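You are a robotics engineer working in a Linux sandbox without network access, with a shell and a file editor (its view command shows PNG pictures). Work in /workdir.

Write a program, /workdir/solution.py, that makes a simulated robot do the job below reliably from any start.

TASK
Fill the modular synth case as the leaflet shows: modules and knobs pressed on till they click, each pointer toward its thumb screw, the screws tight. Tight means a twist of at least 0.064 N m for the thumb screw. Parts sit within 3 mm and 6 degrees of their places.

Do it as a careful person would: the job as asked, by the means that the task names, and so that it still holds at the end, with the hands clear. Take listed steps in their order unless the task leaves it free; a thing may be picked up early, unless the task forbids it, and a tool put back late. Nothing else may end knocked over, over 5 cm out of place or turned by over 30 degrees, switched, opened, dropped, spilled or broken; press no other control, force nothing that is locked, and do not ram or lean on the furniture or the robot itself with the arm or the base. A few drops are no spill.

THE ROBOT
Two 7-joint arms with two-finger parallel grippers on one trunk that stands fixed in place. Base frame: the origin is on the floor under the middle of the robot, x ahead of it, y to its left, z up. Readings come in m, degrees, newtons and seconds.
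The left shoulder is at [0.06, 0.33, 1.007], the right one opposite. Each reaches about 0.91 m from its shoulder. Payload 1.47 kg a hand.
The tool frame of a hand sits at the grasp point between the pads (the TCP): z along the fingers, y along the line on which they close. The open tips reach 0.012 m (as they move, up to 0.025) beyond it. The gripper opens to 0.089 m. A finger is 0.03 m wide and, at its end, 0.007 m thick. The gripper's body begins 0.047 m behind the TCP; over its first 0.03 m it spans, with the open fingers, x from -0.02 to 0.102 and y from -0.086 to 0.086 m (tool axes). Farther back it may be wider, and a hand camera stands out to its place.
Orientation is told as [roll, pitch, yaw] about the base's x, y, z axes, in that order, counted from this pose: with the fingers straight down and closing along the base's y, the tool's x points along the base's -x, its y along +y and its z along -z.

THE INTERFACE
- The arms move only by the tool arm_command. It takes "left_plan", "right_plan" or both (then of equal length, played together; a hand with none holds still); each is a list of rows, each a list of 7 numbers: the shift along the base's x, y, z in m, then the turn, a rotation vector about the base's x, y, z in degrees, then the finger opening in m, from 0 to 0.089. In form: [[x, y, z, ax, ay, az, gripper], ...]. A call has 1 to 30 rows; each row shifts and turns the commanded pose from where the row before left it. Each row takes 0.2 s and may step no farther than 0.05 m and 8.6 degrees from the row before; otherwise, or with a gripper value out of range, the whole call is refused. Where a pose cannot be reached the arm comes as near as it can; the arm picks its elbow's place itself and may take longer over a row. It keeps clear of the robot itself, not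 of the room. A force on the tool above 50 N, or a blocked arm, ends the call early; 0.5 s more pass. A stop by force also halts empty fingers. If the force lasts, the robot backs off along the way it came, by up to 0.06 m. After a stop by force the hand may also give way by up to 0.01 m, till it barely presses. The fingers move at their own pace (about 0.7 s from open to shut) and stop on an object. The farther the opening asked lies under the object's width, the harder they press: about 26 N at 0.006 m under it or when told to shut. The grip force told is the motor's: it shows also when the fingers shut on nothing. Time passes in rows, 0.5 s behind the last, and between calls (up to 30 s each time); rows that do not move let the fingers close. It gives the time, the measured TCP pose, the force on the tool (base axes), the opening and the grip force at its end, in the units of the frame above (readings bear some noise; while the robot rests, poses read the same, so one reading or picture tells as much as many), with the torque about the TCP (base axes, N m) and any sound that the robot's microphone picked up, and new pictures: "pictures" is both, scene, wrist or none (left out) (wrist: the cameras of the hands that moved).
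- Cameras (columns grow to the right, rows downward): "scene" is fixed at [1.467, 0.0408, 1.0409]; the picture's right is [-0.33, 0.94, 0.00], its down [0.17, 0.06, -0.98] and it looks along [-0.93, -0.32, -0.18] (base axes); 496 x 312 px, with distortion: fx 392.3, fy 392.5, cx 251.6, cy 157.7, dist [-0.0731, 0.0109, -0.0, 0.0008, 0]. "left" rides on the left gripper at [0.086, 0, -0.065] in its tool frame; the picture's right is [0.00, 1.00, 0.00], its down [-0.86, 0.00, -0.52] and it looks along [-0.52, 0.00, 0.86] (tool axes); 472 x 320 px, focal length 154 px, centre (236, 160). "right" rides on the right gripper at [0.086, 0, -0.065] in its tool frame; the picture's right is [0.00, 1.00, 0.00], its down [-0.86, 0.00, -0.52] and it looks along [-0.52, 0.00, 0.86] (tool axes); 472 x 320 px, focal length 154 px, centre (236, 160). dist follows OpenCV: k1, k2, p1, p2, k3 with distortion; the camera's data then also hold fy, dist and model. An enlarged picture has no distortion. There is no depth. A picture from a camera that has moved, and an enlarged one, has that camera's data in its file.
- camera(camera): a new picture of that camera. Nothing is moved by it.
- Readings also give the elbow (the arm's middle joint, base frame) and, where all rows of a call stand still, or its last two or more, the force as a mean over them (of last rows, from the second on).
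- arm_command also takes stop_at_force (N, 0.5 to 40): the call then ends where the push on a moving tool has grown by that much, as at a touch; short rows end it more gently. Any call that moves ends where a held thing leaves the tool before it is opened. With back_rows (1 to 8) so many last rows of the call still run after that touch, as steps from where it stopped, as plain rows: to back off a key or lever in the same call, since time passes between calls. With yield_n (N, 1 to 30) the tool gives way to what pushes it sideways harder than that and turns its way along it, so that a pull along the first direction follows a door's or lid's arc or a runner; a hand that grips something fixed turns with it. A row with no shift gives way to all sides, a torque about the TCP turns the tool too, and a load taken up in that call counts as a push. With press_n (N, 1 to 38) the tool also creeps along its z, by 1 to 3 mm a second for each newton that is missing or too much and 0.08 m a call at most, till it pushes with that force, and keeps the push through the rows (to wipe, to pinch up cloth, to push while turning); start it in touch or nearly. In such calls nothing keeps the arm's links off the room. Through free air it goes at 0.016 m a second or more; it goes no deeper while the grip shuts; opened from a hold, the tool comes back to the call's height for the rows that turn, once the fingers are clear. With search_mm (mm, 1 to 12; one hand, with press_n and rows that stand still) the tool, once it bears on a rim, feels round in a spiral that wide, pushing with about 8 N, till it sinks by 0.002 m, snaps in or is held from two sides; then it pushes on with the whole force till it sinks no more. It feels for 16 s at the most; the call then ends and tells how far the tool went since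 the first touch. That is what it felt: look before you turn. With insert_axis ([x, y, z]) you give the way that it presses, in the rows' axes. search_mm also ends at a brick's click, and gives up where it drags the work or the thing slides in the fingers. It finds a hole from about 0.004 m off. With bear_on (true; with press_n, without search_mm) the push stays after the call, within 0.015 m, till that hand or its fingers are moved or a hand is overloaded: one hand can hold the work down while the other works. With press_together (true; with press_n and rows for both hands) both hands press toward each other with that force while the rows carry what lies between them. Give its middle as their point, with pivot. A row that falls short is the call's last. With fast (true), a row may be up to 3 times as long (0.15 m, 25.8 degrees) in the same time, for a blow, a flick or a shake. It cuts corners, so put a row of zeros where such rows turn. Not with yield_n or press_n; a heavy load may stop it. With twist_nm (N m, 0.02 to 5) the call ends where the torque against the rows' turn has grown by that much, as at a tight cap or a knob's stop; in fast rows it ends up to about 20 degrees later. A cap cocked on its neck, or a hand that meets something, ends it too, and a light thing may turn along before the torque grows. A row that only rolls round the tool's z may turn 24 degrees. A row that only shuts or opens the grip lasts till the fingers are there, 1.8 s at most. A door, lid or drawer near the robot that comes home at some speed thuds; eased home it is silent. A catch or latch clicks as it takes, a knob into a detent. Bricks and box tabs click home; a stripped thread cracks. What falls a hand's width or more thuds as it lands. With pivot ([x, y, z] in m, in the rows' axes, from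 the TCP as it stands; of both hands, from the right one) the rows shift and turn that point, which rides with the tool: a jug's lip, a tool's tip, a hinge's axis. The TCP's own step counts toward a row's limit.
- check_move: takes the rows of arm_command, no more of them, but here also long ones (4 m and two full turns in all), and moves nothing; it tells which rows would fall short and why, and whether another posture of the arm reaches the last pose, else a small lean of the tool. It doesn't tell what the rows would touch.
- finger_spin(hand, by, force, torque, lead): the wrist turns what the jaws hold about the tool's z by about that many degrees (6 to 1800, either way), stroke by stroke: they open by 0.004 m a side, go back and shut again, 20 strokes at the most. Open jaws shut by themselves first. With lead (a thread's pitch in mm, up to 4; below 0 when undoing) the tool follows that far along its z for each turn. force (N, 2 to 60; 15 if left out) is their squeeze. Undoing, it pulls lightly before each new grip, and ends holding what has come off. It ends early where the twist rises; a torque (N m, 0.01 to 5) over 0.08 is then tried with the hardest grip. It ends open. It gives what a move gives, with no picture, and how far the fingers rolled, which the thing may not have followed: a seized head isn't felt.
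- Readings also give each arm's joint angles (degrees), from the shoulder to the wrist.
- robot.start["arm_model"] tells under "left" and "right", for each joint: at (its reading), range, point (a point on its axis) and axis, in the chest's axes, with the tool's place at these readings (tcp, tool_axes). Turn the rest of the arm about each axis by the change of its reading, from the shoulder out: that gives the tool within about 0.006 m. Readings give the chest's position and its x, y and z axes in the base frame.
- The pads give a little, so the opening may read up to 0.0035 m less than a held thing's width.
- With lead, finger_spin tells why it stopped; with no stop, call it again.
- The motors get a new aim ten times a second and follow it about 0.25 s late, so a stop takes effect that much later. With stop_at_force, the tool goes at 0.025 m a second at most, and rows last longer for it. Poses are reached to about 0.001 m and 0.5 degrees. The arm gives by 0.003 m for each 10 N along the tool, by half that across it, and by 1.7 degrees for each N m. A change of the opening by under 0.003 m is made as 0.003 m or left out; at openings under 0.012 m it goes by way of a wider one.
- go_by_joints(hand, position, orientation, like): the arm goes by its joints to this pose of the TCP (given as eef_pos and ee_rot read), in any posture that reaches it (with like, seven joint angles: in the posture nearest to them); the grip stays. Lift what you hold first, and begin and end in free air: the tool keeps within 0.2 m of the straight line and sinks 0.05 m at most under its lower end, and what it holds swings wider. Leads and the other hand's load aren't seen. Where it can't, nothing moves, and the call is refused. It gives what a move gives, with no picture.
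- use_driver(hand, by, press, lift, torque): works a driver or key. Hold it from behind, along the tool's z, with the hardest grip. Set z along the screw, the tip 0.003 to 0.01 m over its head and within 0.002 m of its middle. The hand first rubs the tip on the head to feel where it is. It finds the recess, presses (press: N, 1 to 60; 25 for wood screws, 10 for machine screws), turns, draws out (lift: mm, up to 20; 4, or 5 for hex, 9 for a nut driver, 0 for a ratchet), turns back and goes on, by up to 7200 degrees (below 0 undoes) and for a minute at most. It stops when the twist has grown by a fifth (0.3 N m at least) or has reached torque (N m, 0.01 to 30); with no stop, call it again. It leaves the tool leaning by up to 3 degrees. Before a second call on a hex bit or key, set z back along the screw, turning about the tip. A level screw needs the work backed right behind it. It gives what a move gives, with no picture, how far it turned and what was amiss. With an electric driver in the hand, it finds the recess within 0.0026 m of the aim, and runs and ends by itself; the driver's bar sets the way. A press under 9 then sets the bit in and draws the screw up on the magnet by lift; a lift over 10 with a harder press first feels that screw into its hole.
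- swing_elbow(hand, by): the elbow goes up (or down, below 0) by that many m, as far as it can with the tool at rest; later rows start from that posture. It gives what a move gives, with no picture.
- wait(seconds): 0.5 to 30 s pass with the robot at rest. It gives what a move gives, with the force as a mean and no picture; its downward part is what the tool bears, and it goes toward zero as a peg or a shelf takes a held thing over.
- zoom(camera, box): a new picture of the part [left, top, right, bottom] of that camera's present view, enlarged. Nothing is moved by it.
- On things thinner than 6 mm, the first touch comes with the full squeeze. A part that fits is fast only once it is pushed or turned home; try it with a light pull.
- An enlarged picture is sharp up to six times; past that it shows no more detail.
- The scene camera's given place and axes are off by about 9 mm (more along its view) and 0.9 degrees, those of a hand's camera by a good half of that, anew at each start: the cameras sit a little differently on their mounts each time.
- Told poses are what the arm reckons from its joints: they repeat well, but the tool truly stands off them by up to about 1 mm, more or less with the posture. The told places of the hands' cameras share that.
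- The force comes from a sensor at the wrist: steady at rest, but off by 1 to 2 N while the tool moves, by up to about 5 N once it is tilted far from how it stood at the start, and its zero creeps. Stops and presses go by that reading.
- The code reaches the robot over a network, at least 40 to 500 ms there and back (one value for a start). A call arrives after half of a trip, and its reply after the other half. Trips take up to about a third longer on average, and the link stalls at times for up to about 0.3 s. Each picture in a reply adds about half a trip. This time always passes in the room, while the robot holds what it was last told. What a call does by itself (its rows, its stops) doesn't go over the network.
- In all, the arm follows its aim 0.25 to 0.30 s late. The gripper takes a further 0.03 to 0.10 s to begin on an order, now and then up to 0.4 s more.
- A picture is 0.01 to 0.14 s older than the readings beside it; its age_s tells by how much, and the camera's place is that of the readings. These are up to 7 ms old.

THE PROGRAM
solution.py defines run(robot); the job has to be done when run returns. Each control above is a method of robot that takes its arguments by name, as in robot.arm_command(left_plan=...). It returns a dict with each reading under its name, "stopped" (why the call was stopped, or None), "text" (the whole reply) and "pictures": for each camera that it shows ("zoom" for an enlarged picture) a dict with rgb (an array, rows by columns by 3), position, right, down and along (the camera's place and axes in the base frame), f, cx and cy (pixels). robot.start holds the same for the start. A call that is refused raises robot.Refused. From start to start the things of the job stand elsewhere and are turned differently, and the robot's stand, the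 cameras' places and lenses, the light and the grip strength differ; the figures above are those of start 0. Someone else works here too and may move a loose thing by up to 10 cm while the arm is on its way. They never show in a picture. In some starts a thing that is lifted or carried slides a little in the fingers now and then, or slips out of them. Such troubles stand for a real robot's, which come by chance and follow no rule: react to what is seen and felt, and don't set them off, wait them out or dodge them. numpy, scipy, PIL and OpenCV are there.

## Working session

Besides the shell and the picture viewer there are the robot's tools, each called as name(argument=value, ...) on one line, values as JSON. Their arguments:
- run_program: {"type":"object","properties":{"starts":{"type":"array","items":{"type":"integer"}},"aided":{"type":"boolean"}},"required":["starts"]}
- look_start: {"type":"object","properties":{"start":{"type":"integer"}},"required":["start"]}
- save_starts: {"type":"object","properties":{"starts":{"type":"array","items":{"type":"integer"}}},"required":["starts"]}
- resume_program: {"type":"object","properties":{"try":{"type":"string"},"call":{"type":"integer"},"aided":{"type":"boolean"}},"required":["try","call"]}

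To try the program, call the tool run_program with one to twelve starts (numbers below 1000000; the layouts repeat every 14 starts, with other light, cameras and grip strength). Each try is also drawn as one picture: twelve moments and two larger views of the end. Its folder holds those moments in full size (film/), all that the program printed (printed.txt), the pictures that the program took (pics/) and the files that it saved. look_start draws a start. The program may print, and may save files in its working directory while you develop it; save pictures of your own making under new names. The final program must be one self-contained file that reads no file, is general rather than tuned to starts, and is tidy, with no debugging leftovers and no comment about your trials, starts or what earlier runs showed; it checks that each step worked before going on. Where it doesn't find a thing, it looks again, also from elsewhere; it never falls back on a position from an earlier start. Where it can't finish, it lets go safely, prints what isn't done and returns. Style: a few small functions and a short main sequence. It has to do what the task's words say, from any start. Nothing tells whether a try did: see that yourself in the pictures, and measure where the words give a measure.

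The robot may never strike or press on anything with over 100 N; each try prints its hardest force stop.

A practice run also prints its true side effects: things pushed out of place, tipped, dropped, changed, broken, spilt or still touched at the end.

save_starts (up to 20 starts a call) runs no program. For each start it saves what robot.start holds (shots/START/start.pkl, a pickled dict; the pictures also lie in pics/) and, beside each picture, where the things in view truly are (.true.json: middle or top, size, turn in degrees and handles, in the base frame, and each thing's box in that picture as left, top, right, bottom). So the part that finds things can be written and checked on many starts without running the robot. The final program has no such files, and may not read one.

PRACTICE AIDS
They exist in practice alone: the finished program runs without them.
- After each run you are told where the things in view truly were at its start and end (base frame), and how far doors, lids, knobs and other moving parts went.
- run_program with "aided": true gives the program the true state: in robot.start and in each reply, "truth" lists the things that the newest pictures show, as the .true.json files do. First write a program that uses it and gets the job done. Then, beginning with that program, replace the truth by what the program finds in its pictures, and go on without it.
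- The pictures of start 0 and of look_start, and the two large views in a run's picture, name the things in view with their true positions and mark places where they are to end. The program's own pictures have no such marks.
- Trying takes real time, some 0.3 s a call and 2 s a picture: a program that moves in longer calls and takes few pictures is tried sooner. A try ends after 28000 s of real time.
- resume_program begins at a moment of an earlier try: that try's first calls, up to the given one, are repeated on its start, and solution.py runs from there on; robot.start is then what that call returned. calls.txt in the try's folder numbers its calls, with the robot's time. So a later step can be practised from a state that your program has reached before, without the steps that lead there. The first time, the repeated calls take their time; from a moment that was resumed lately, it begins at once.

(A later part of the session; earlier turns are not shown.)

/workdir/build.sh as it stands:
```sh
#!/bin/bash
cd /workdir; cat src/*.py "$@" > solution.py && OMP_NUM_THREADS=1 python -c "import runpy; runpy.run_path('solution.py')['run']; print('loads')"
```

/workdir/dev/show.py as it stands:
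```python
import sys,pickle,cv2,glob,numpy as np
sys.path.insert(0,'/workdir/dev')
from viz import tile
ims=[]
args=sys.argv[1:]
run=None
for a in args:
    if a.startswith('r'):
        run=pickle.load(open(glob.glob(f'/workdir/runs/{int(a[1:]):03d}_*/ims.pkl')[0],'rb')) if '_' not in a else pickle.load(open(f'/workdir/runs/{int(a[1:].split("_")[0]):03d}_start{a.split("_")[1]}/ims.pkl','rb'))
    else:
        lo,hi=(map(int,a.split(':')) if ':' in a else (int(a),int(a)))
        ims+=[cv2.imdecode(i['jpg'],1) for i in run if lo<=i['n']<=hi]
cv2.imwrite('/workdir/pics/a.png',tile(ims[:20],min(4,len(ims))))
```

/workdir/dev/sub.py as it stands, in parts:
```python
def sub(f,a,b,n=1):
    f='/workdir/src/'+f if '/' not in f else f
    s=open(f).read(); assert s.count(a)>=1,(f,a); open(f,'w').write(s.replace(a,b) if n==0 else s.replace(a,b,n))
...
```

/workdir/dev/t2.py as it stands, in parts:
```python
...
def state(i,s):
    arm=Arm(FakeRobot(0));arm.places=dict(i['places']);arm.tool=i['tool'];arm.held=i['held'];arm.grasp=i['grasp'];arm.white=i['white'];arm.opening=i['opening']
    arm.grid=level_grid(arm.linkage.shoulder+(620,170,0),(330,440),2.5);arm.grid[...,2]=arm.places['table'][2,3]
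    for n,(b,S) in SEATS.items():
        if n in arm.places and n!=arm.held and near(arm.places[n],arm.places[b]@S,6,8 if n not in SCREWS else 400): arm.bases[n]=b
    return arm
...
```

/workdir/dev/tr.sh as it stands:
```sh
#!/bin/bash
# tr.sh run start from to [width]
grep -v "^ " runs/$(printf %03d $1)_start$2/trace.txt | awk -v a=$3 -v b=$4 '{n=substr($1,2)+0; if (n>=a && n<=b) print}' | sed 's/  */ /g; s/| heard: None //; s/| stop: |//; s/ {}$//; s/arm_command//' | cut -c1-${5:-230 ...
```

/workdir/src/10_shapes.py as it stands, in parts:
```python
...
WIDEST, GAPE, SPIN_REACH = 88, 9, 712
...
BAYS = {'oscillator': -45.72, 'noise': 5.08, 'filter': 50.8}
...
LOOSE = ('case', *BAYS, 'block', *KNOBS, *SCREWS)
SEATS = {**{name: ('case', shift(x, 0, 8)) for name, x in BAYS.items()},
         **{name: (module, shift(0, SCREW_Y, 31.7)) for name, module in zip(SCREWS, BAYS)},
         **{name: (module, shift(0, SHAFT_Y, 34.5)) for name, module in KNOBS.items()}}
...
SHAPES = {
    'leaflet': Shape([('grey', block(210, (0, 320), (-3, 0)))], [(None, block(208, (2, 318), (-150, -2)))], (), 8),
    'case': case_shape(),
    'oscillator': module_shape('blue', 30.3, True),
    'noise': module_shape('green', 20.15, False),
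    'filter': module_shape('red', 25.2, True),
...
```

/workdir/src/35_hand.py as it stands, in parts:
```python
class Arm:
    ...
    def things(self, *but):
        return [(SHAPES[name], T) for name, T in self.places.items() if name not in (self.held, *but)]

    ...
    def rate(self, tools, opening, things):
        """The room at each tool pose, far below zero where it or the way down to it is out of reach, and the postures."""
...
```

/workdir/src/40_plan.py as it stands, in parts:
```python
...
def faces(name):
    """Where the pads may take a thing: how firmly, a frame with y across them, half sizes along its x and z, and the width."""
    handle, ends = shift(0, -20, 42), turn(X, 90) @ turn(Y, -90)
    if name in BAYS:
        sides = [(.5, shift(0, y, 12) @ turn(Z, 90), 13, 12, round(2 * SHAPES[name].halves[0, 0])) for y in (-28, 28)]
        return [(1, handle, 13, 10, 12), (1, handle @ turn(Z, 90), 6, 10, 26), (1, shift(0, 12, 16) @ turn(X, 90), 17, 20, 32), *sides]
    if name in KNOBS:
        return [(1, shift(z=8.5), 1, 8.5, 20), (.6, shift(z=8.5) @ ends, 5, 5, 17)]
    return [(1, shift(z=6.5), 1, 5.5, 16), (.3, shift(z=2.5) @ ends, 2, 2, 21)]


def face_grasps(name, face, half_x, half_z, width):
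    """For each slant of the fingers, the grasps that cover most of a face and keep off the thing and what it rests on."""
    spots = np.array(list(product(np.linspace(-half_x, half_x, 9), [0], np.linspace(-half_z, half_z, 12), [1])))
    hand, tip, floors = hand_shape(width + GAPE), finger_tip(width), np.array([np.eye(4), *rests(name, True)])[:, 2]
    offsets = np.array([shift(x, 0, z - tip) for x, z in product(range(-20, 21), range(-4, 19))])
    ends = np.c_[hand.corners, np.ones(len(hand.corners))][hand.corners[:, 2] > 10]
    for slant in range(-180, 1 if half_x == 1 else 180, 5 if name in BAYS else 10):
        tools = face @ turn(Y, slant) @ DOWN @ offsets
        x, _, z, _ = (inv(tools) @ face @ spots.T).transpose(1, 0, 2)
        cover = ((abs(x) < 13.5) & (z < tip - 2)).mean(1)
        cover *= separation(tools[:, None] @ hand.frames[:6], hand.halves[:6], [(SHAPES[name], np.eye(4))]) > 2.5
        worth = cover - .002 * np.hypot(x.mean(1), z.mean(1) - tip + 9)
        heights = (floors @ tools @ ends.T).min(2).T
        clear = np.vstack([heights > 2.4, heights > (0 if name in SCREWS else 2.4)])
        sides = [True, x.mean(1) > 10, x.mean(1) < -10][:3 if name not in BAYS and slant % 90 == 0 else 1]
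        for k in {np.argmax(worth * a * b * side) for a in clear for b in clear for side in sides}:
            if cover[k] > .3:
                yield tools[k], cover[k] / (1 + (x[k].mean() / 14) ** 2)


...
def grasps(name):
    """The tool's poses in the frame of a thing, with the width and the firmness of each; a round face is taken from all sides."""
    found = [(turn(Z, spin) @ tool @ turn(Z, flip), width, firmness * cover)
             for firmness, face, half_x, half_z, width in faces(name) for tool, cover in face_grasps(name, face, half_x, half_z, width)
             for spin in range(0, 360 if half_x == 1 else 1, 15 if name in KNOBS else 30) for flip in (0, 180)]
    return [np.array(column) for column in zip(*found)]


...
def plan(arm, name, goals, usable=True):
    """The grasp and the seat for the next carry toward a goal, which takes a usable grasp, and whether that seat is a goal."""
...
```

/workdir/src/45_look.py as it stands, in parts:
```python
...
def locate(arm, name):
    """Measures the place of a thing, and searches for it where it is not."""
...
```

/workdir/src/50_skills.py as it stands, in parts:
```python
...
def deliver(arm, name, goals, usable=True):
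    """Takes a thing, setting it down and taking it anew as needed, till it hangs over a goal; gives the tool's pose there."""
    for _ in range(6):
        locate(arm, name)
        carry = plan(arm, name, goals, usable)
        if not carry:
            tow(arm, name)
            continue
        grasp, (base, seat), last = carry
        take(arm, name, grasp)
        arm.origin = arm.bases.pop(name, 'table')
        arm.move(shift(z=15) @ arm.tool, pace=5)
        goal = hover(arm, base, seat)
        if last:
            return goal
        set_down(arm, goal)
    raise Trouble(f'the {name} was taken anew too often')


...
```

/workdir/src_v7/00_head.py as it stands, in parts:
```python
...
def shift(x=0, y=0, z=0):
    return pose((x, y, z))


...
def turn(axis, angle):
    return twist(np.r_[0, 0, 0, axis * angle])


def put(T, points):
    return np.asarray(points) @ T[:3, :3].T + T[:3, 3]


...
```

run_program(starts=[401,405,413,408,409,400,415,419,424,425,427,417])

```text
start 401: the program ran to its end; ended at 749 s after 371 calls; force stops 0; side effects: none; picture: runs/041_start401/film.png
truly, at the start (base frame, m): modular synth case middle [0.738, -0.286, 0.752], turned 180.0 degrees; oscillator module middle [0.566, -0.255, 0.756], turned -180.0 degrees; noise module middle [0.919, -0.25, 0.75], turned 6.0 degrees; filter module middle [0.493, -0.234, 0.756], turned -179.0 degrees; thumb screw middle [0.731, -0.411, 0.738], turned 6.0 degrees; thumb screw middle [0.664, -0.411, 0.738], turned -109.0 degrees; thumb screw middle [0.536, -0.44, 0.738], turned -113.0 degrees; blue knob middle [0.615, -0.442, 0.738], turned 61.0 degrees; red knob middle [0.698, -0.061, 0.738], turned -40.0 degrees; screw block middle [0.525, -0.372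, 0.738], turned 180.0 degrees; modular synth leaflet middle [0.688, -0.578, 0.863], turned 178.0 degrees
truly, at the end (base frame, m): modular synth case middle [0.738, -0.287, 0.752], turned 180.0 degrees; oscillator module middle [0.783, -0.287, 0.764], turned -180.0 degrees; noise module middle [0.733, -0.287, 0.764], turned -180.0 degrees; filter module middle [0.687, -0.287, 0.765], turned -180.0 degrees; thumb screw middle [0.731, -0.411, 0.738], turned 6.0 degrees; thumb screw middle [0.664, -0.411, 0.738], turned -109.0 degrees; thumb screw middle [0.536, -0.44, 0.738], turned -113.0 degrees; blue knob middle [0.615, -0.442, 0.738], turned 61.0 degrees; red knob middle [0.698, -0.061, 0.738], turned -40.0 degrees; screw block middle [0.525, -0.372, 0.738], turned 180.0 degrees
Stopped, as modules only. Not done: screw 1, screw 2, screw 3, blue knob, red knob
{'oscillator': [-0.0, 0.0, 0.4], 'noise': [0.5, 0.1, 0.3], 'filter': [0.4, 0.3, 0.0]}
troubles: ['[80] DROP osc', '[80] dropped', '[157] DROP noi', '[157] dropped', '[325] DROP fil', '[325] dropped'] clock 748.5 calls 371

start 405: the program ran to its end; ended at 538 s after 314 calls; force stops 0; side effects: none; picture: runs/041_start405/film.png
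truly, at the start (base frame, m): modular synth case middle [0.754, -0.237, 0.752], turned 5.0 degrees; oscillator module middle [0.585, -0.052, 0.756], turned -159.0 degrees; noise module middle [0.928, -0.292, 0.756], turned 168.0 degrees; filter module middle [0.463, -0.048, 0.756], turned 172.0 degrees; thumb screw middle [0.589, -0.324, 0.738], turned -157.0 degrees; thumb screw middle [0.483, -0.346, 0.738], turned -39.0 degrees; thumb screw middle [0.702, -0.031, 0.738], turned 175.0 degrees; blue knob middle [0.733, -0.345, 0.738], turned -174.0 degrees; red knob middle [0.425, -0.405, 0.738], turned 32.0 degrees; modular synth leaflet middle [0.692, -0.475, 0.863], turned -180.0 degrees; screw block middle [0.525, -0.272, 0.738], turned 180.0 degrees
truly, at the end (base frame, m): modular synth case middle [0.754, -0.237, 0.752], turned 5.0 degrees; oscillator module middle [0.708, -0.241, 0.764], turned 5.0 degrees; noise module middle [0.759, -0.237, 0.764], turned 5.0 degrees; filter module middle [0.805, -0.233, 0.764], turned 5.0 degrees; thumb screw middle [0.589, -0.324, 0.738], turned -157.0 degrees; thumb screw middle [0.483, -0.346, 0.738], turned -39.0 degrees; thumb screw middle [0.702, -0.031, 0.738], turned 175.0 degrees; blue knob middle [0.733, -0.345, 0.738], turned -174.0 degrees; red knob middle [0.425, -0.405, 0.738], turned 32.0 degrees; screw block middle [0.525, -0.272, 0.738], turned 180.0 degrees; modular synth leaflet middle [0.692, -0.475, 0.863], turned -180.0 degrees
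Stopped, as modules only. Not done: screw 1, screw 2, screw 3, blue knob, red knob
{'oscillator': [0.3, 0.3, 0.1], 'noise': [0.8, 0.1, 0.3], 'filter': [0.4, 0.2, -0.2]}
troubles: ['[84] DROP osc', '[84] dropped', '[187] DROP noi', '[187] dropped', '[261] DROP fil', '[261] dropped'] clock 538.0 calls 314

start 413: the program ran to its end; ended at 1904 s after 874 calls; force stops 0; side effects: none; picture: runs/041_start413/film.png
truly, at the start (base frame, m): modular synth case middle [0.77, -0.239, 0.752], turned -92.0 degrees; oscillator module middle [0.568, -0.139, 0.756], turned 3.0 degrees; noise module middle [0.906, -0.2, 0.75], turned -7.0 degrees; filter module middle [0.471, -0.165, 0.756], turned 165.0 degrees; thumb screw middle [0.478, -0.323, 0.738], turned 15.0 degrees; thumb screw middle [0.632, -0.186, 0.738], turned 101.0 degrees; thumb screw middle [0.69, -0.072, 0.738], turned 136.0 degrees; blue knob middle [0.521, -0.347, 0.738], turned 7.0 degrees; red knob middle [0.665, -0.142, 0.738], turned -16.0 degrees; modular synth leaflet middle [0.69, -0.484, 0.863], turned 180.0 degrees; screw block middle [0.525, -0.272, 0.738], turned 180.0 degrees
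truly, at the end (base frame, m): modular synth case middle [0.77, -0.239, 0.752], turned -92.0 degrees; oscillator module middle [0.772, -0.193, 0.764], turned -92.0 degrees; noise module middle [0.77, -0.244, 0.764], turned -92.0 degrees; filter module middle [0.752, -0.293, 0.782], turned -166.0 degrees; thumb screw middle [0.478, -0.323, 0.738], turned 15.0 degrees; thumb screw middle [0.632, -0.186, 0.738], turned 101.0 degrees; thumb screw middle [0.69, -0.072, 0.738], turned 136.0 degrees; blue knob middle [0.521, -0.347, 0.738], turned 7.0 degrees; red knob middle [0.665, -0.142, 0.738], turned -16.0 degrees; screw block middle [0.525, -0.272, 0.738], turned 180.0 degrees; modular synth leaflet middle [0.7, -0.484, 0.863], turned 180.0 degrees
Stopped, as the fingers missed the filter. Not done: filter, screw 1, screw 2, screw 3, blue knob, red knob
{'oscillator': [-0.3, 0.2, 0.1], 'noise': [-0.0, -0.0, -0.0]}
troubles: ['[80] a move was stopped in row 1 : the held thing left the tool', '[142] DROP noi', '[142] dropped', '[240] DROP fil', '[240] dropped', '[352] the filter was taken anew too often', '[480] the filter is no longer where it was', '[576] the filter is no longer where it was', '[642] the hand met something on its way to the filter', '[822] the filter is no longer where it was', '[866] the fingers missed the filter'] clock 1903.5 calls 874

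start 408: the program ran to its end; ended at 562 s after 306 calls; force stops 0; side effects: none; picture: runs/041_start408/film.png
truly, at the start (base frame, m): modular synth case middle [0.776, -0.121, 0.752], turned -180.0 degrees; oscillator module middle [0.617, 0.033, 0.756], turned -167.0 degrees; noise module middle [0.74, -0.263, 0.75], turned 90.0 degrees; filter module middle [0.502, 0.093, 0.756], turned -146.0 degrees; thumb screw middle [0.502, -0.28, 0.738], turned 21.0 degrees; thumb screw middle [0.606, -0.133, 0.738], turned -29.0 degrees; thumb screw middle [0.44, -0.231, 0.738], turned 97.0 degrees; blue knob middle [0.608, -0.268, 0.738], turned 128.0 degrees; red knob middle [0.57, -0.082, 0.738], turned 95.0 degrees; screw block middle [0.525, -0.222, 0.738], turned 180.0 degrees; modular synth leaflet middle [0.708, -0.43, 0.863], turned 179.0 degrees
truly, at the end (base frame, m): modular synth case middle [0.775, -0.122, 0.752], turned -180.0 degrees; oscillator module middle [0.821, -0.122, 0.764], turned -180.0 degrees; noise module middle [0.77, -0.122, 0.764], turned 180.0 degrees; filter module middle [0.724, -0.122, 0.764], turned -180.0 degrees; thumb screw middle [0.502, -0.28, 0.738], turned 21.0 degrees; thumb screw middle [0.606, -0.133, 0.738], turned -29.0 degrees; thumb screw middle [0.44, -0.231, 0.738], turned 97.0 degrees; blue knob middle [0.608, -0.268, 0.738], turned 128.0 degrees; red knob middle [0.57, -0.082, 0.738], turned 95.0 degrees; screw block middle [0.525, -0.222, 0.738], turned 180.0 degrees; modular synth leaflet middle [0.708, -0.43, 0.863], turned 179.0 degrees
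Stopped, as modules only. Not done: screw 1, screw 2, screw 3, blue knob, red knob
{'oscillator': [-0.5, -0.4, -0.7], 'noise': [0.4, 0.0, 0.1], 'filter': [-0.3, 0.3, 0.5]}
troubles: ['[78] DROP osc', '[78] dropped', '[174] DROP noi', '[174] dropped', '[259] DROP fil', '[259] dropped'] clock 561.5 calls 306

start 409: the program ran to its end; ended at 787 s after 449 calls; force stops 0; side effects: none; picture: runs/041_start409/film.png
truly, at the start (base frame, m): modular synth case middle [0.741, -0.107, 0.752], turned 2.0 degrees; oscillator module middle [0.569, -0.068, 0.756], turned -177.0 degrees; noise module middle [0.71, -0.235, 0.75], turned 87.0 degrees; filter module middle [0.489, -0.065, 0.756], turned -176.0 degrees; thumb screw middle [0.832, -0.312, 0.738], turned -153.0 degrees; thumb screw middle [0.56, -0.341, 0.738], turned -165.0 degrees; thumb screw middle [0.471, -0.328, 0.738], turned -176.0 degrees; blue knob middle [0.441, -0.37, 0.738], turned 97.0 degrees; red knob middle [0.722, -0.298, 0.738], turned 63.0 degrees; screw block middle [0.525, -0.272, 0.738], turned 180.0 degrees; modular synth leaflet middle [0.69, -0.484, 0.863], turned 180.0 degrees
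truly, at the end (base frame, m): modular synth case middle [0.741, -0.107, 0.752], turned 2.0 degrees; oscillator module middle [0.696, -0.109, 0.765], turned 2.0 degrees; noise module middle [0.747, -0.107, 0.764], turned 2.0 degrees; filter module middle [0.792, -0.106, 0.764], turned 2.0 degrees; thumb screw middle [0.832, -0.312, 0.738], turned -153.0 degrees; thumb screw middle [0.56, -0.341, 0.738], turned -165.0 degrees; thumb screw middle [0.471, -0.328, 0.738], turned -176.0 degrees; blue knob middle [0.441, -0.37, 0.738], turned 97.0 degrees; red knob middle [0.722, -0.298, 0.738], turned 63.0 degrees; screw block middle [0.525, -0.272, 0.738], turned 180.0 degrees; modular synth leaflet middle [0.69, -0.484, 0.863], turned 180.0 degrees
Stopped, as modules only. Not done: screw 1, screw 2, screw 3, blue knob, red knob
{'oscillator': [0.5, 0.0, 0.0], 'noise': [-0.3, 0.0, -0.0], 'filter': [-0.3, 0.0, -0.5]}
troubles: ['[83] DROP osc', '[83] dropped', '[161] the noise does not sit well in the fingers', '[263] DROP noi', '[263] dropped', '[330] DROP fil', '[330] dropped', '[357] the filter is no longer where it was'] clock 787.0 calls 449

start 400: the program ran to its end; ended at 617 s after 337 calls; force stops 0; side effects: none; picture: runs/041_start400/film.png
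truly, at the start (base frame, m): modular synth case middle [0.726, -0.079, 0.752], turned 77.0 degrees; oscillator module middle [0.583, -0.073, 0.756], turned 176.0 degrees; noise module middle [0.87, -0.296, 0.75], turned 112.0 degrees; filter module middle [0.458, -0.156, 0.756], turned 170.0 degrees; thumb screw middle [0.556, 0.036, 0.738], turned 178.0 degrees; thumb screw middle [0.632, -0.282, 0.738], turned -8.0 degrees; thumb screw middle [0.761, -0.349, 0.738], turned -48.0 degrees; blue knob middle [0.726, -0.268, 0.738], turned 171.0 degrees; red knob middle [0.626, -0.339, 0.738], turned 124.0 degrees; screw block middle [0.525, -0.272, 0.738], turned 180.0 degrees; modular synth leaflet middle [0.7, -0.484, 0.863], turned 180.0 degrees
truly, at the end (base frame, m): modular synth case middle [0.726, -0.08, 0.752], turned 77.0 degrees; oscillator module middle [0.716, -0.124, 0.765], turned 77.0 degrees; noise module middle [0.727, -0.074, 0.764], turned 76.0 degrees; filter module middle [0.738, -0.03, 0.764], turned 77.0 degrees; thumb screw middle [0.556, 0.036, 0.738], turned 178.0 degrees; thumb screw middle [0.632, -0.282, 0.738], turned -8.0 degrees; thumb screw middle [0.761, -0.349, 0.738], turned -48.0 degrees; blue knob middle [0.726, -0.268, 0.738], turned 171.0 degrees; red knob middle [0.626, -0.339, 0.738], turned 124.0 degrees; screw block middle [0.525, -0.272, 0.738], turned 180.0 degrees; modular synth leaflet middle [0.7, -0.484, 0.863], turned 180.0 degrees
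Stopped, as modules only. Not done: screw 1, screw 2, screw 3, blue knob, red knob
{'oscillator': [-0.4, -0.5, 0.4], 'noise': [0.3, 0.3, -0.5], 'filter': [0.1, -0.1, -0.3]}
troubles: ['[82] DROP osc', '[82] dropped', '[215] DROP noi', '[215] dropped', '[279] DROP fil', '[279] dropped'] clock 616.7 calls 337

start 415: the program ran to its end; ended at 766 s after 364 calls; force stops 0; side effects: none; picture: runs/041_start415/film.png
truly, at the start (base frame, m): modular synth case middle [0.738, -0.286, 0.752], turned 180.0 degrees; oscillator module middle [0.566, -0.255, 0.756], turned -180.0 degrees; noise module middle [0.919, -0.25, 0.75], turned 6.0 degrees; filter module middle [0.493, -0.234, 0.756], turned -179.0 degrees; thumb screw middle [0.731, -0.411, 0.738], turned 6.0 degrees; thumb screw middle [0.664, -0.411, 0.738], turned -109.0 degrees; thumb screw middle [0.536, -0.44, 0.738], turned -113.0 degrees; blue knob middle [0.615, -0.442, 0.738], turned 61.0 degrees; red knob middle [0.698, -0.061, 0.738], turned -40.0 degrees; screw block middle [0.525, -0.372, 0.738], turned 180.0 degrees; modular synth leaflet middle [0.688, -0.578, 0.863], turned 178.0 degrees
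truly, at the end (base frame, m): modular synth case middle [0.738, -0.286, 0.752], turned 180.0 degrees; oscillator module middle [0.784, -0.287, 0.764], turned 180.0 degrees; noise module middle [0.734, -0.286, 0.764], turned 180.0 degrees; filter module middle [0.688, -0.286, 0.765], turned 180.0 degrees; thumb screw middle [0.731, -0.411, 0.738], turned 6.0 degrees; thumb screw middle [0.664, -0.411, 0.738], turned -109.0 degrees; thumb screw middle [0.536, -0.44, 0.738], turned -113.0 degrees; blue knob middle [0.615, -0.442, 0.738], turned 61.0 degrees; red knob middle [0.698, -0.061, 0.738], turned -40.0 degrees; screw block middle [0.525, -0.372, 0.738], turned 180.0 degrees
Stopped, as modules only. Not done: screw 1, screw 2, screw 3, blue knob, red knob
{'oscillator': [-0.5, -0.1, 0.1], 'noise': [0.1, -0.1, -0.3], 'filter': [0.4, -0.3, -0.2]}
troubles: ['[81] DROP osc', '[81] dropped', '[161] DROP noi', '[161] dropped', '[273] DROP fil', '[273] dropped'] clock 765.9 calls 364

start 419: the program ran to its end; ended at 603 s after 330 calls; force stops 0; side effects: none; picture: runs/041_start419/film.png
truly, at the start (base frame, m): modular synth case middle [0.754, -0.237, 0.752], turned 5.0 degrees; oscillator module middle [0.585, -0.052, 0.756], turned -159.0 degrees; noise module middle [0.928, -0.292, 0.756], turned 168.0 degrees; filter module middle [0.463, -0.048, 0.756], turned 172.0 degrees; thumb screw middle [0.589, -0.324, 0.738], turned -157.0 degrees; thumb screw middle [0.483, -0.346, 0.738], turned -39.0 degrees; thumb screw middle [0.702, -0.031, 0.738], turned 175.0 degrees; blue knob middle [0.733, -0.345, 0.738], turned -174.0 degrees; red knob middle [0.425, -0.405, 0.738], turned 32.0 degrees; modular synth leaflet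 middle [0.692, -0.475, 0.863], turned -180.0 degrees; screw block middle [0.525, -0.272, 0.738], turned 180.0 degrees
truly, at the end (base frame, m): modular synth case middle [0.754, -0.237, 0.752], turned 5.0 degrees; oscillator module middle [0.708, -0.241, 0.764], turned 5.0 degrees; noise module middle [0.76, -0.237, 0.765], turned 5.0 degrees; filter module middle [0.804, -0.233, 0.764], turned 5.0 degrees; thumb screw middle [0.589, -0.324, 0.738], turned -157.0 degrees; thumb screw middle [0.483, -0.346, 0.738], turned -39.0 degrees; thumb screw middle [0.701, -0.035, 0.738], turned -96.0 degrees; blue knob middle [0.733, -0.345, 0.738], turned -174.0 degrees; red knob middle [0.425, -0.405, 0.738], turned 32.0 degrees; screw block middle [0.525, -0.272, 0.738], turned 180.0 degrees; modular synth leaflet middle [0.692, -0.475, 0.863], turned -180.0 degrees
Stopped, as modules only. Not done: screw 1, screw 2, screw 3, blue knob, red knob
{'oscillator': [0.1, 0.1, 0.1], 'noise': [1.1, -0.3, 0.1], 'filter': [-0.0, -0.1, 0.3]}
troubles: ['[79] the oscillator is no longer where it was', '[113] DROP osc', '[113] dropped', '[184] DROP noi', '[184] dropped', '[262] DROP fil', '[262] dropped'] clock 603.4 calls 330

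start 424: the program ran to its end; ended at 800 s after 410 calls; force stops 0; side effects: none; picture: runs/041_start424/film.png
truly, at the start (base frame, m): modular synth case middle [0.701, -0.111, 0.752], turned -88.0 degrees; oscillator module middle [0.571, -0.017, 0.756], turned -7.0 degrees; noise module middle [0.87, -0.128, 0.75], turned -143.0 degrees; filter module middle [0.455, -0.067, 0.756], turned -179.0 degrees; thumb screw middle [0.416, -0.309, 0.738], turned 3.0 degrees; thumb screw middle [0.444, -0.227, 0.738], turned 63.0 degrees; thumb screw middle [0.594, -0.159, 0.738], turned -13.0 degrees; blue knob middle [0.555, -0.234, 0.738], turned -62.0 degrees; red knob middle [0.601, -0.246, 0.738], turned -94.0 degrees; screw block middle [0.525, -0.172, 0.738], turned 180.0 degrees; modular synth leaflet middle [0.69, -0.384, 0.863], turned 180.0 degrees
truly, at the end (base frame, m): modular synth case middle [0.701, -0.111, 0.752], turned -88.0 degrees; oscillator module middle [0.699, -0.066, 0.764], turned -88.0 degrees; noise module middle [0.587, -0.162, 0.759], turned -173.0 degrees; filter module middle [0.455, -0.067, 0.756], turned -179.0 degrees; thumb screw middle [0.416, -0.309, 0.738], turned 3.0 degrees; thumb screw middle [0.444, -0.227, 0.738], turned 63.0 degrees; thumb screw middle [0.599, -0.175, 0.738], turned -99.0 degrees; blue knob middle [0.555, -0.234, 0.738], turned -62.0 degrees; red knob middle [0.601, -0.246, 0.738], turned -94.0 degrees; screw block middle [0.514, -0.176, 0.738], turned 180.0 degrees; modular synth leaflet middle [0.69, -0.384, 0.863], turned 180.0 degrees
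Stopped, as the hand did not get to its place. Not done: noise, filter, screw 1, screw 2, screw 3, blue knob, red knob
{'oscillator': [-0.4, 0.0, -0.3]}
troubles: ['[128] DROP osc', '[128] dropped', '[258] DROP noi', '[258] dropped', '[288] the hand did not get to its place', '[311] the hand did not get to its place', '[334] the hand did not get to its place', '[357] the hand did not get to its place', '[378] the hand did not get to its place', '[400] the hand did not get to its place'] clock 800.1 calls 410

start 425: the program ran to its end; ended at 648 s after 318 calls; force stops 0; side effects: none; picture: runs/041_start425/film.png
truly, at the start (base frame, m): modular synth case middle [0.702, -0.209, 0.752], turned -97.0 degrees; oscillator module middle [0.558, -0.258, 0.756], turned 178.0 degrees; noise module middle [0.906, -0.16, 0.75], turned 165.0 degrees; filter module middle [0.457, -0.199, 0.756], turned -157.0 degrees; thumb screw middle [0.438, -0.4, 0.738], turned 27.0 degrees; thumb screw middle [0.47, -0.304, 0.738], turned -146.0 degrees; thumb screw middle [0.729, -0.389, 0.738], turned 85.0 degrees; blue knob middle [0.49, -0.42, 0.738], turned 94.0 degrees; red knob middle [0.573, -0.455, 0.738], turned 151.0 degrees; screw block middle [0.525, -0.372, 0.738], turned 180.0 degrees; modular synth leaflet middle [0.69, -0.584, 0.863], turned 180.0 degrees
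truly, at the end (base frame, m): modular synth case middle [0.701, -0.209, 0.752], turned -97.0 degrees; oscillator module middle [0.707, -0.164, 0.764], turned -97.0 degrees; noise module middle [0.701, -0.214, 0.764], turned -97.0 degrees; filter module middle [0.695, -0.259, 0.764], turned -97.0 degrees; thumb screw middle [0.438, -0.4, 0.738], turned 27.0 degrees; thumb screw middle [0.47, -0.304, 0.738], turned -146.0 degrees; thumb screw middle [0.729, -0.389, 0.738], turned 85.0 degrees; blue knob middle [0.49, -0.42, 0.738], turned 94.0 degrees; red knob middle [0.573, -0.455, 0.738], turned 151.0 degrees; screw block middle [0.525, -0.372, 0.738], turned 180.0 degrees
Stopped, as modules only. Not done: screw 1, screw 2, screw 3, blue knob, red knob
{'oscillator': [-0.1, 0.3, 0.2], 'noise': [0.4, 0.5, 0.5], 'filter': [0.0, -0.4, 0.0]}
troubles: ['[113] DROP osc', '[113] dropped', '[195] DROP noi', '[195] dropped', '[267] DROP fil', '[267] dropped'] clock 647.9 calls 318

start 427: the program ran to its end; ended at 875 s after 461 calls; force stops 0; side effects: none; picture: runs/041_start427/film.png
truly, at the start (base frame, m): modular synth case middle [0.77, -0.239, 0.752], turned -92.0 degrees; oscillator module middle [0.568, -0.139, 0.756], turned 3.0 degrees; noise module middle [0.906, -0.2, 0.75], turned -7.0 degrees; filter module middle [0.471, -0.165, 0.756], turned 165.0 degrees; thumb screw middle [0.478, -0.323, 0.738], turned 15.0 degrees; thumb screw middle [0.631, -0.186, 0.738], turned 101.0 degrees; thumb screw middle [0.69, -0.072, 0.738], turned 136.0 degrees; blue knob middle [0.521, -0.347, 0.738], turned 7.0 degrees; red knob middle [0.665, -0.142, 0.738], turned -16.0 degrees; screw block middle [0.525, -0.272, 0.738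], turned 180.0 degrees
truly, at the end (base frame, m): modular synth case middle [0.77, -0.239, 0.752], turned -92.0 degrees; oscillator module middle [0.771, -0.194, 0.764], turned -92.0 degrees; noise module middle [0.77, -0.244, 0.764], turned -92.0 degrees; filter module middle [0.768, -0.29, 0.764], turned -92.0 degrees; thumb screw middle [0.478, -0.323, 0.738], turned 15.0 degrees; thumb screw middle [0.588, -0.172, 0.738], turned 16.0 degrees; thumb screw middle [0.69, -0.072, 0.738], turned 136.0 degrees; blue knob middle [0.521, -0.347, 0.738], turned 7.0 degrees; red knob middle [0.665, -0.142, 0.738], turned -16.0 degrees; screw block middle [0.525, -0.272, 0.738], turned 180.0 degrees; modular synth leaflet middle [0.69, -0.484, 0.863], turned 180.0 degrees
Stopped, as modules only. Not done: screw 1, screw 2, screw 3, blue knob, red knob
{'oscillator': [-0.3, -0.3, -0.1], 'noise': [-0.3, -0.1, 0.2], 'filter': [-0.4, 0.1, -0.5]}
troubles: ['[110] DROP osc', '[110] dropped', '[169] a move was stopped in row 13 : the held thing left the tool', '[241] the noise did not get down on the table', '[272] the hand met something on its way to the noise', '[290] the hand met something on its way to the noise', '[329] the fingers missed the noise', '[405] DROP fil', '[405] dropped'] clock 874.8 calls 461

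start 417: the program ran to its end; ended at 601 s after 263 calls; force stops 0; side effects: none; picture: runs/041_start417/film.png
truly, at the start (base frame, m): modular synth case middle [0.687, -0.316, 0.752], turned 88.0 degrees; oscillator module middle [0.671, -0.089, 0.756], turned -177.0 degrees; noise module middle [0.882, -0.22, 0.75], turned 51.0 degrees; filter module middle [0.545, -0.163, 0.756], turned -179.0 degrees; thumb screw middle [0.432, -0.412, 0.738], turned 162.0 degrees; thumb screw middle [0.498, -0.425, 0.738], turned 116.0 degrees; thumb screw middle [0.552, -0.31, 0.738], turned -13.0 degrees; blue knob middle [0.545, -0.431, 0.738], turned -17.0 degrees; red knob middle [0.545, -0.272, 0.738], turned 171.0 degrees; screw block middle [0.525, -0.372, 0.738], turned 180.0 degrees; modular synth leaflet middle [0.704, -0.57, 0.863], turned 178.0 degrees
truly, at the end (base frame, m): modular synth case middle [0.686, -0.316, 0.752], turned 88.0 degrees; oscillator module middle [0.685, -0.362, 0.764], turned 88.0 degrees; noise module middle [0.686, -0.312, 0.764], turned 88.0 degrees; filter module middle [0.688, -0.266, 0.764], turned 88.0 degrees; thumb screw middle [0.432, -0.412, 0.738], turned 162.0 degrees; thumb screw middle [0.498, -0.425, 0.738], turned 116.0 degrees; thumb screw middle [0.552, -0.31, 0.738], turned -13.0 degrees; blue knob middle [0.545, -0.431, 0.738], turned -17.0 degrees; red knob middle [0.545, -0.272, 0.738], turned 171.0 degrees; screw block middle [0.525, -0.372, 0.738], turned 180.0 degrees
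Stopped, as modules only. Not done: screw 1, screw 2, screw 3, blue knob, red knob
{'oscillator': [0.1, 0.3, -0.5], 'noise': [0.5, -0.1, 0.1], 'filter': [0.2, -0.5, -0.4]}
troubles: ['[78] DROP osc', '[78] dropped', '[147] DROP noi', '[147] dropped', '[213] DROP fil', '[213] dropped'] clock 600.5 calls 263
```

```bash
cd /workdir && dev/tr.sh 41 424 256 340 210 | grep -vE "noise 0\.[1-4]" | head -42; dev/tr.sh 41 413 238 360 130 | grep -vE "filter 0\.[1-4]|\* |let_go|locate" | head -30
```

```text
[258 t505] DROP noise 29 35 [584.9 -84.3 818.3]
[258 t505] !! TROUBLE dropped
[258 t505] recover q [ -5. 63. 42. 59. -13. 92. -99.]
[259 t506] let_go q [ -5. 63. 42. 59. -13. 92. -99.]
[260 t508] *  {'yield_n': 2} | stop: F [-0.1, 1.0, -0.3] T [-0.11, 0.01, 0.07] p [0.5849, -0.0843, 0.8183] w 0.0 q [-4.6, 62.8, 42.3, 58.9, -12.7, 92.4, -99.0]
[262 t510] locate case q [ -4. 61. 43. 58. -12. 95. -98.]
[265 t513] SWING [ 1. 55. 36. 62. -12. 90. -72.] [ 7. 52. 25. 62. -4. 89. -77.] dev 2.0 room 38.0 leaf 38.0
[265 t514] * go_by_joints {} | stop: F [0.2, 0.7, -0.1] T [-0.08, 0.03, 0.04] p [0.5857, -0.0682, 0.8515] w 0.0099 q [6.7, 51.8, 25.0, 62.5, -3.7, 89.3, -76.7]
[273 t527] fit 131 case 0.98 [ 701.2 -111.4 751.1] d [ 0.1 -0.3 -0. -0. 0. -0. ]
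[273 t527] plug_in noise q [ 34. 28. -8. 96. -11. 48. 61.]
[273 t527] locate noise q [ 34. 28. -8. 96. -11. 48. 61.]
[283 t545] fit 134 noise 0.89 [ 587.3 -162.2 758.3] d [ 5.9 -60.6 -7.1 34.3 -64.6 -12.5]
[283 t545] plan noise w35 c0.50 t35@-147 > t14@120 table [548. -57.6 780.3] False 17.2s
[288 t574] !! TROUBLE the hand did not get to its place
[288 t574] recover q [ 18. 73. -3. 24. -6. 126. -84.]
[289 t575] let_go q [ 18. 73. -3. 24. -6. 126. -84.]
[290 t576] *  {'yield_n': 2} | stop: F [0.2, 0.7, 0.0] T [-0.06, 0.01, 0.05] p [0.5809, -0.2017, 0.8511] w 0.0099 q [18.4, 72.7, -3.1, 23.8, -6.1, 125.7, -84.2]
[292 t580] locate case q [ 21. 70. -13. 26. 1. 127. -87.]
[294 t581] SWING [ 21. 70. -13. 26. 1. 127. -87.] [ 22. 62. -11. 38. -1. 113. -61.] dev 31.0 room 38.0 leaf 85.0
[294 t582] * go_by_joints {} | stop: F [0.1, 1.0, 0.3] T [-0.12, -0.01, 0.06] p [0.6075, -0.1933, 0.8723] w 0.0187 q [22.4, 61.9, -11.1, 38.6, -1.5, 112.7, -60.7]
[299 t590] SWING [ 41. 41. -25. 78. 4. 69. 16.] [ 27. 38. -5. 77. -11. 69. 24.] dev 5.0 room 63.0 leaf 91.0
[299 t591] * go_by_joints {} | stop: F [0.2, 0.7, -0.2] T [-0.11, 0.03, -0.03] p [0.6487, -0.1271, 0.8783] w 0.0187 q [26.5, 38.4, -4.3, 77.4, -10.9, 69.2, 24.0]
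[302 t595] fit 135 case 0.98 [ 701.1 -111. 751.1] d [-0.1 0.3 0. 0. 0. 0. ]
[302 t595] plug_in noise q [ 35. 28. -9. 95. -10. 49. 60.]
[302 t595] locate noise q [ 35. 28. -9. 95. -10. 49. 60.]
[306 t601] fit 136 noise 0.79 [ 587.1 -162.6 758.2] d [-0.2 -0.4 -0.1 0. 0. 0. ]
[306 t601] plan noise w35 c0.47 t37@-139 > t19@120 table [548.2 -58. 779.1] False 14.0s
[311 t618] !! TROUBLE the hand did not get to its place
[311 t618] recover q [ 20. 72. -4. 26. -10. 125. -82.]
[312 t619] let_go q [ 20. 72. -4. 26. -10. 125. -82.]
[313 t620] *  {'yield_n': 2} | stop: F [0.1, 1.1, -0.2] T [-0.12, 0.03, 0.08] p [0.5818, -0.2096, 0.8555] w 0.0187 q [19.8, 71.6, -3.5, 25.9, -10.5, 125.3, -81.9]
[315 t624] locate case q [ 23. 70. -18. 25. -0. 127. -86.]
[317 t625] SWING [ 23. 70. -17. 25. -0. 127. -86.] [ 24. 63. -15. 38. -3. 114. -60.] dev 31.0 room 42.0 leaf 94.0
[317 t627] * go_by_joints {} | stop: F [0.1, 1.0, 0.3] T [-0.1, -0.01, 0.06] p [0.6097, -0.2053, 0.8746] w 0.0279 q [23.9, 63.1, -14.4, 37.2, -3.0, 113.9, -60.1]
[322 t634] SWING [ 42. 42. -27. 77. 4. 69. 16.] [ 27. 39. -6. 77. -11. 69. 24.] dev 6.0 room 63.0 leaf 92.0
[322 t636] * go_by_joints {} | stop: F [0.4, 0.9, 0.1] T [-0.13, 0.04, -0.03] p [0.6508, -0.1331, 0.8787] w 0.0279 q [27.3, 38.7, -5.7, 77.1, -11.2, 69.6, 24.0]
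[325 t639] fit 137 case 0.98 [ 700.8 -111.1 750.9] d [-0.2 -0.1 -0.1 -0. -0. 0. ]
[325 t639] plug_in noise q [ 36. 28. -10. 96. -10. 48. 59.]
[325 t639] locate noise q [ 36. 28. -10. 96. -10. 48. 59.]
[329 t646] fit 138 noise 0.82 [ 587. -162.4 758.2] d [-0.1 0.2 0. 0. -0. 0.1]
[329 t646] plan noise w35 c0.50 t35@-147 > t14@120 table [548. -57.6 780.3] False 12.7s
[334 t662] !! TROUBLE the hand did not get to its place
[240 t442] DROP filter 15 20 [ 733.2 -265.7 863.6]
[240 t442] !! TROUBLE dropped
[240 t442] recover q [ -3. 49. 15. 63. -12. 69. -66.]
[250 t455] fit 125 case 0.88 [ 770.7 -239.1 751.7] d [ 0.1 -0.1 0.2 0. -0. -0. ]
[250 t455] plug_in filter q [ 4. 26. 4. 99. -2. 40. 2.]
[252 t457] fit 126 filter 0.54 [ 771.4 -255.2 791.6] d [ 18.8 14.8 -25.7 177.1 -20.2 -14.1]
[256 t465] fit 127 filter 0.59 [ 767.3 -250.2 791.6] d [ 14.7 19.9 -25.7 177. -21.9 -14.1]
[256 t465] fit 128 filter 0.85 [ 751.8 -303.8 781.3] d [ -0.8 -33.8 -35.9 87.2 8.8 -3.6]
[256 t465] plan filter none
[256 t465] tow filter q [ -8. 24. 12. 94. -5. 47. -60.]
[269 t501] fit 129 filter 0.74 [ 749.3 -300.4 781.8] d [ 2.8 -2.3 0.4 -0. 0. -1.2]
[269 t501] plan filter none
[269 t501] tow filter q [ 4. 21. -1. 106. 1. 38. -1.]
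[286 t529] fit 132 filter 0.79 [ 750.1 -300.8 782. ] d [-5.6 -7.3 0.2 -1.1 -0. -0.4]
[286 t529] plan filter none
[286 t529] tow filter q [ -9. 27. 10. 97. -5. 42. -60.]
[301 t566] fit 133 filter 0.51 [ 748.4 -295.5 781.9] d [ 1.4 -2.6 -0. -0. 0. -1.8]
[305 t573] fit 134 filter 0.50 [ 748.1 -293.2 782.2] d [ 1.1 -0.2 0.3 0. -0. 1.4]
[305 t573] fit 135 filter 0.86 [ 748.6 -298.9 782.3] d [ 1.7 -6. 0.3 -0.8 0.5 -0.7]
[305 t573] plan filter none
[305 t573] tow filter q [ -6. 25. 7. 99. -4. 41. -61.]
[323 t617] fit 137 filter 0.54 [ 746.7 -305.5 782.7] d [ 0.6 1. 0.4 0. -0. 0.2]
[323 t617] fit 138 filter 0.81 [ 747. -302.4 782.6] d [ 0.9 4.1 0.3 -0.1 0.5 -0.9]
[323 t617] plan filter none
[323 t617] tow filter q [ -6. 25. 6. 99. -2. 41. -62.]
[336 t652] fit 139 filter 0.51 [ 742.5 -295.9 782.6] d [-1.1 -1.6 -0. -0. 0. -0.9]
[340 t659] fit 140 filter 0.78 [ 745.9 -296.8 783. ] d [ 2.4 -2.5 0.4 -0. 0. -3.6]
[340 t659] plan filter none
[340 t659] tow filter q [ -4. 24. 4. 100. -1. 41. -63.]
[352 t679] !! TROUBLE the filter was taken anew too often
```

```bash
cd /workdir && python dev/show.py r41_413 126:127 129:129 139:139 >/dev/null; cd dev; cat > t37.py <<'E'
from t2 import *
I=ims(41,413);a=I[129];arm=state(a,0);arm.held=None;name='filter';arm.places[name]=T=a['T']
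print((inv(arm.places['case'])@T).round(2))
tools,widths,firm=grasps(name);P=T@tools
tilt=np.degrees(np.arccos(-P[:,2,2].clip(-1,1)))
for w in set(widths):
    k=(widths==w)&(tilt<86)&(abs(P[:,2,1])<.7)
    if k.any():
        room,q=arm.rate(P[k],w+GAPE,arm.things(name));print(w,k.sum(),(room>-90).sum(),np.sort(room)[::-1][:5].round(1),tilt[k][np.argsort(room)[::-1][:5]].round())
E
python t37.py
```

```text
[[  0.06  -0.05   1.    36.12]
 [ -0.35   0.93   0.07 -21.36]
 [ -0.93  -0.36   0.04  51.06]
 [  0.     0.     0.     1.  ]]
12 46 0 [-99. -99. -99. -99. -99.] [83. 83. 78. 78. 74.]
```

View /workdir/pics/a.png

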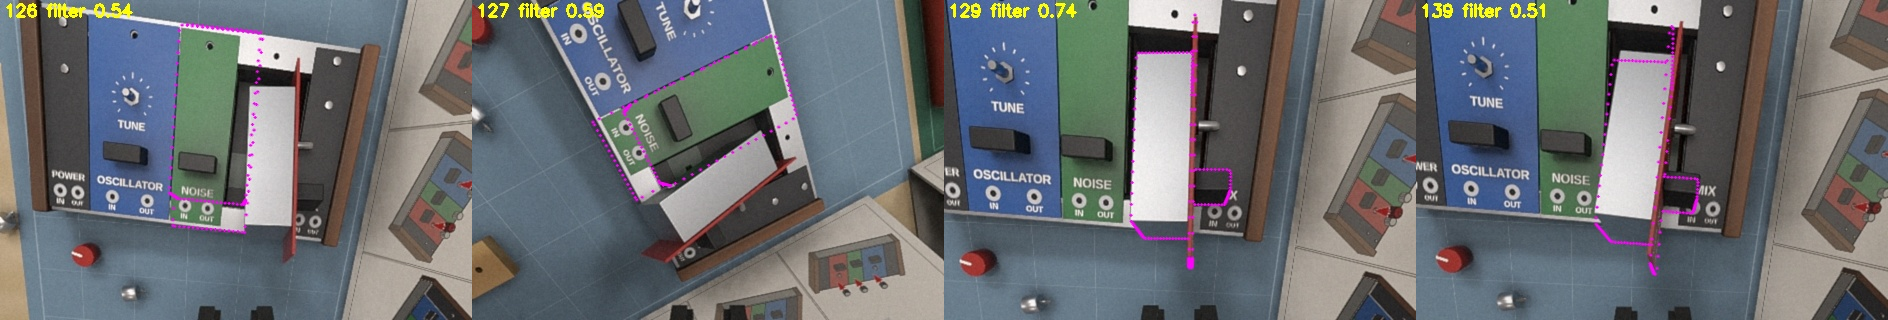

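```bash
cd /workdir && python - <<'E'
import sys; sys.path.insert(0,'dev')
from sub import *
sub('40_plan.py',"""        sides = [(.5, shift(0, y, 12) @ turn(Z, 90), 13, 12, round(2 * SHAPES[name].halves[0, 0])) for y in (-28, 28)]
        return [(1, handle, 13, 10, 12), (1, handle @ turn(Z, 90), 6, 10, 26), (1, shift(0, 12, 16) @ turn(X, 90), 17, 20, 32), *sides]
""","""        half = SHAPES[name].halves[0, 0]
        return [(1, handle, 13, 10, 12), (1, handle @ turn(Z, 90), 6, 10, 26), (1, shift(0, 12, 16) @ turn(X, 90), 17, 20, 32),
                *((.5, shift(0, y, 12) @ turn(Z, 90), 13, 12, round(2 * half)) for y in (-28, 28)),
                *((.3, shift(x, 0, 16) @ turn(X, 90), 8, 14, 32) for x in (half - 8, 8 - half) if name != 'noise')]
""")
sub('40_plan.py',"def face_grasps(name, face, half_x, half_z, width):","def face_grasps(name, face, half_x, half_z, width, step):")
sub('40_plan.py',"range(-180, 1 if half_x == 1 else 180, 5 if name in BAYS else 10)","range(-180, 1 if half_x == 1 else 180, step)")
sub('40_plan.py',"""             for firmness, face, half_x, half_z, width in faces(name) for tool, cover in face_grasps(name, face, half_x, half_z, width)
""","""             for firmness, face, half_x, half_z, width in faces(name)
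             for tool, cover in face_grasps(name, face, half_x, half_z, width, 5 if name in BAYS and firmness == 1 else 10)
""")
E
./build.sh; cd dev; cat >> t37.py <<'E'
import time
first=I[min(I)]['places']
arm.bench = ConvexHull(np.vstack([put(first[name], SHAPES[name].corners) for name in LOOSE])[:, :2]).equations
t=time.time();r=plan(arm,name,[SEATS[name]]);print(r and (widths[r[0]],firm[r[0]],tilt[r[0]],r[1][0],r[2]),time.time()-t)
E
time python t37.py
```

```text
loads
[[  0.06  -0.05   1.    36.12]
 [ -0.35   0.93   0.07 -21.36]
 [ -0.93  -0.36   0.04  51.06]
 [  0.     0.     0.     1.  ]]
32 36 10 [ 5.5  5.5  2.6  2.6 -0.3] [49. 49. 39. 39.  2.]
12 46 0 [-99. -99. -99. -99. -99.] [83. 83. 78. 78. 74.]
(np.int64(32), np.float64(0.11850683491062038), np.float64(39.14900200553213), 'table', False) 1.8425543308258057
real	0m11.288s
user	0m11.956s
sys	0m0.123s
```

```bash
cd /workdir && python - <<'E'
import sys; sys.path.insert(0,'dev')
from sub import *
sub('50_skills.py',"""    for _ in range(6):
        locate(arm, name)
        carry = plan(arm, name, goals, usable)
        if not carry:
""","""    stuck = arm.failures in (3, 5) and name not in arm.bases
    for tow_first in [stuck] + 5 * [False]:
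        locate(arm, name)
        carry = not tow_first and plan(arm, name, goals, usable)
        if not carry:
""")
E
cp -r src src_v8; ./build.sh dev/trace.py
```

```text
loads
```

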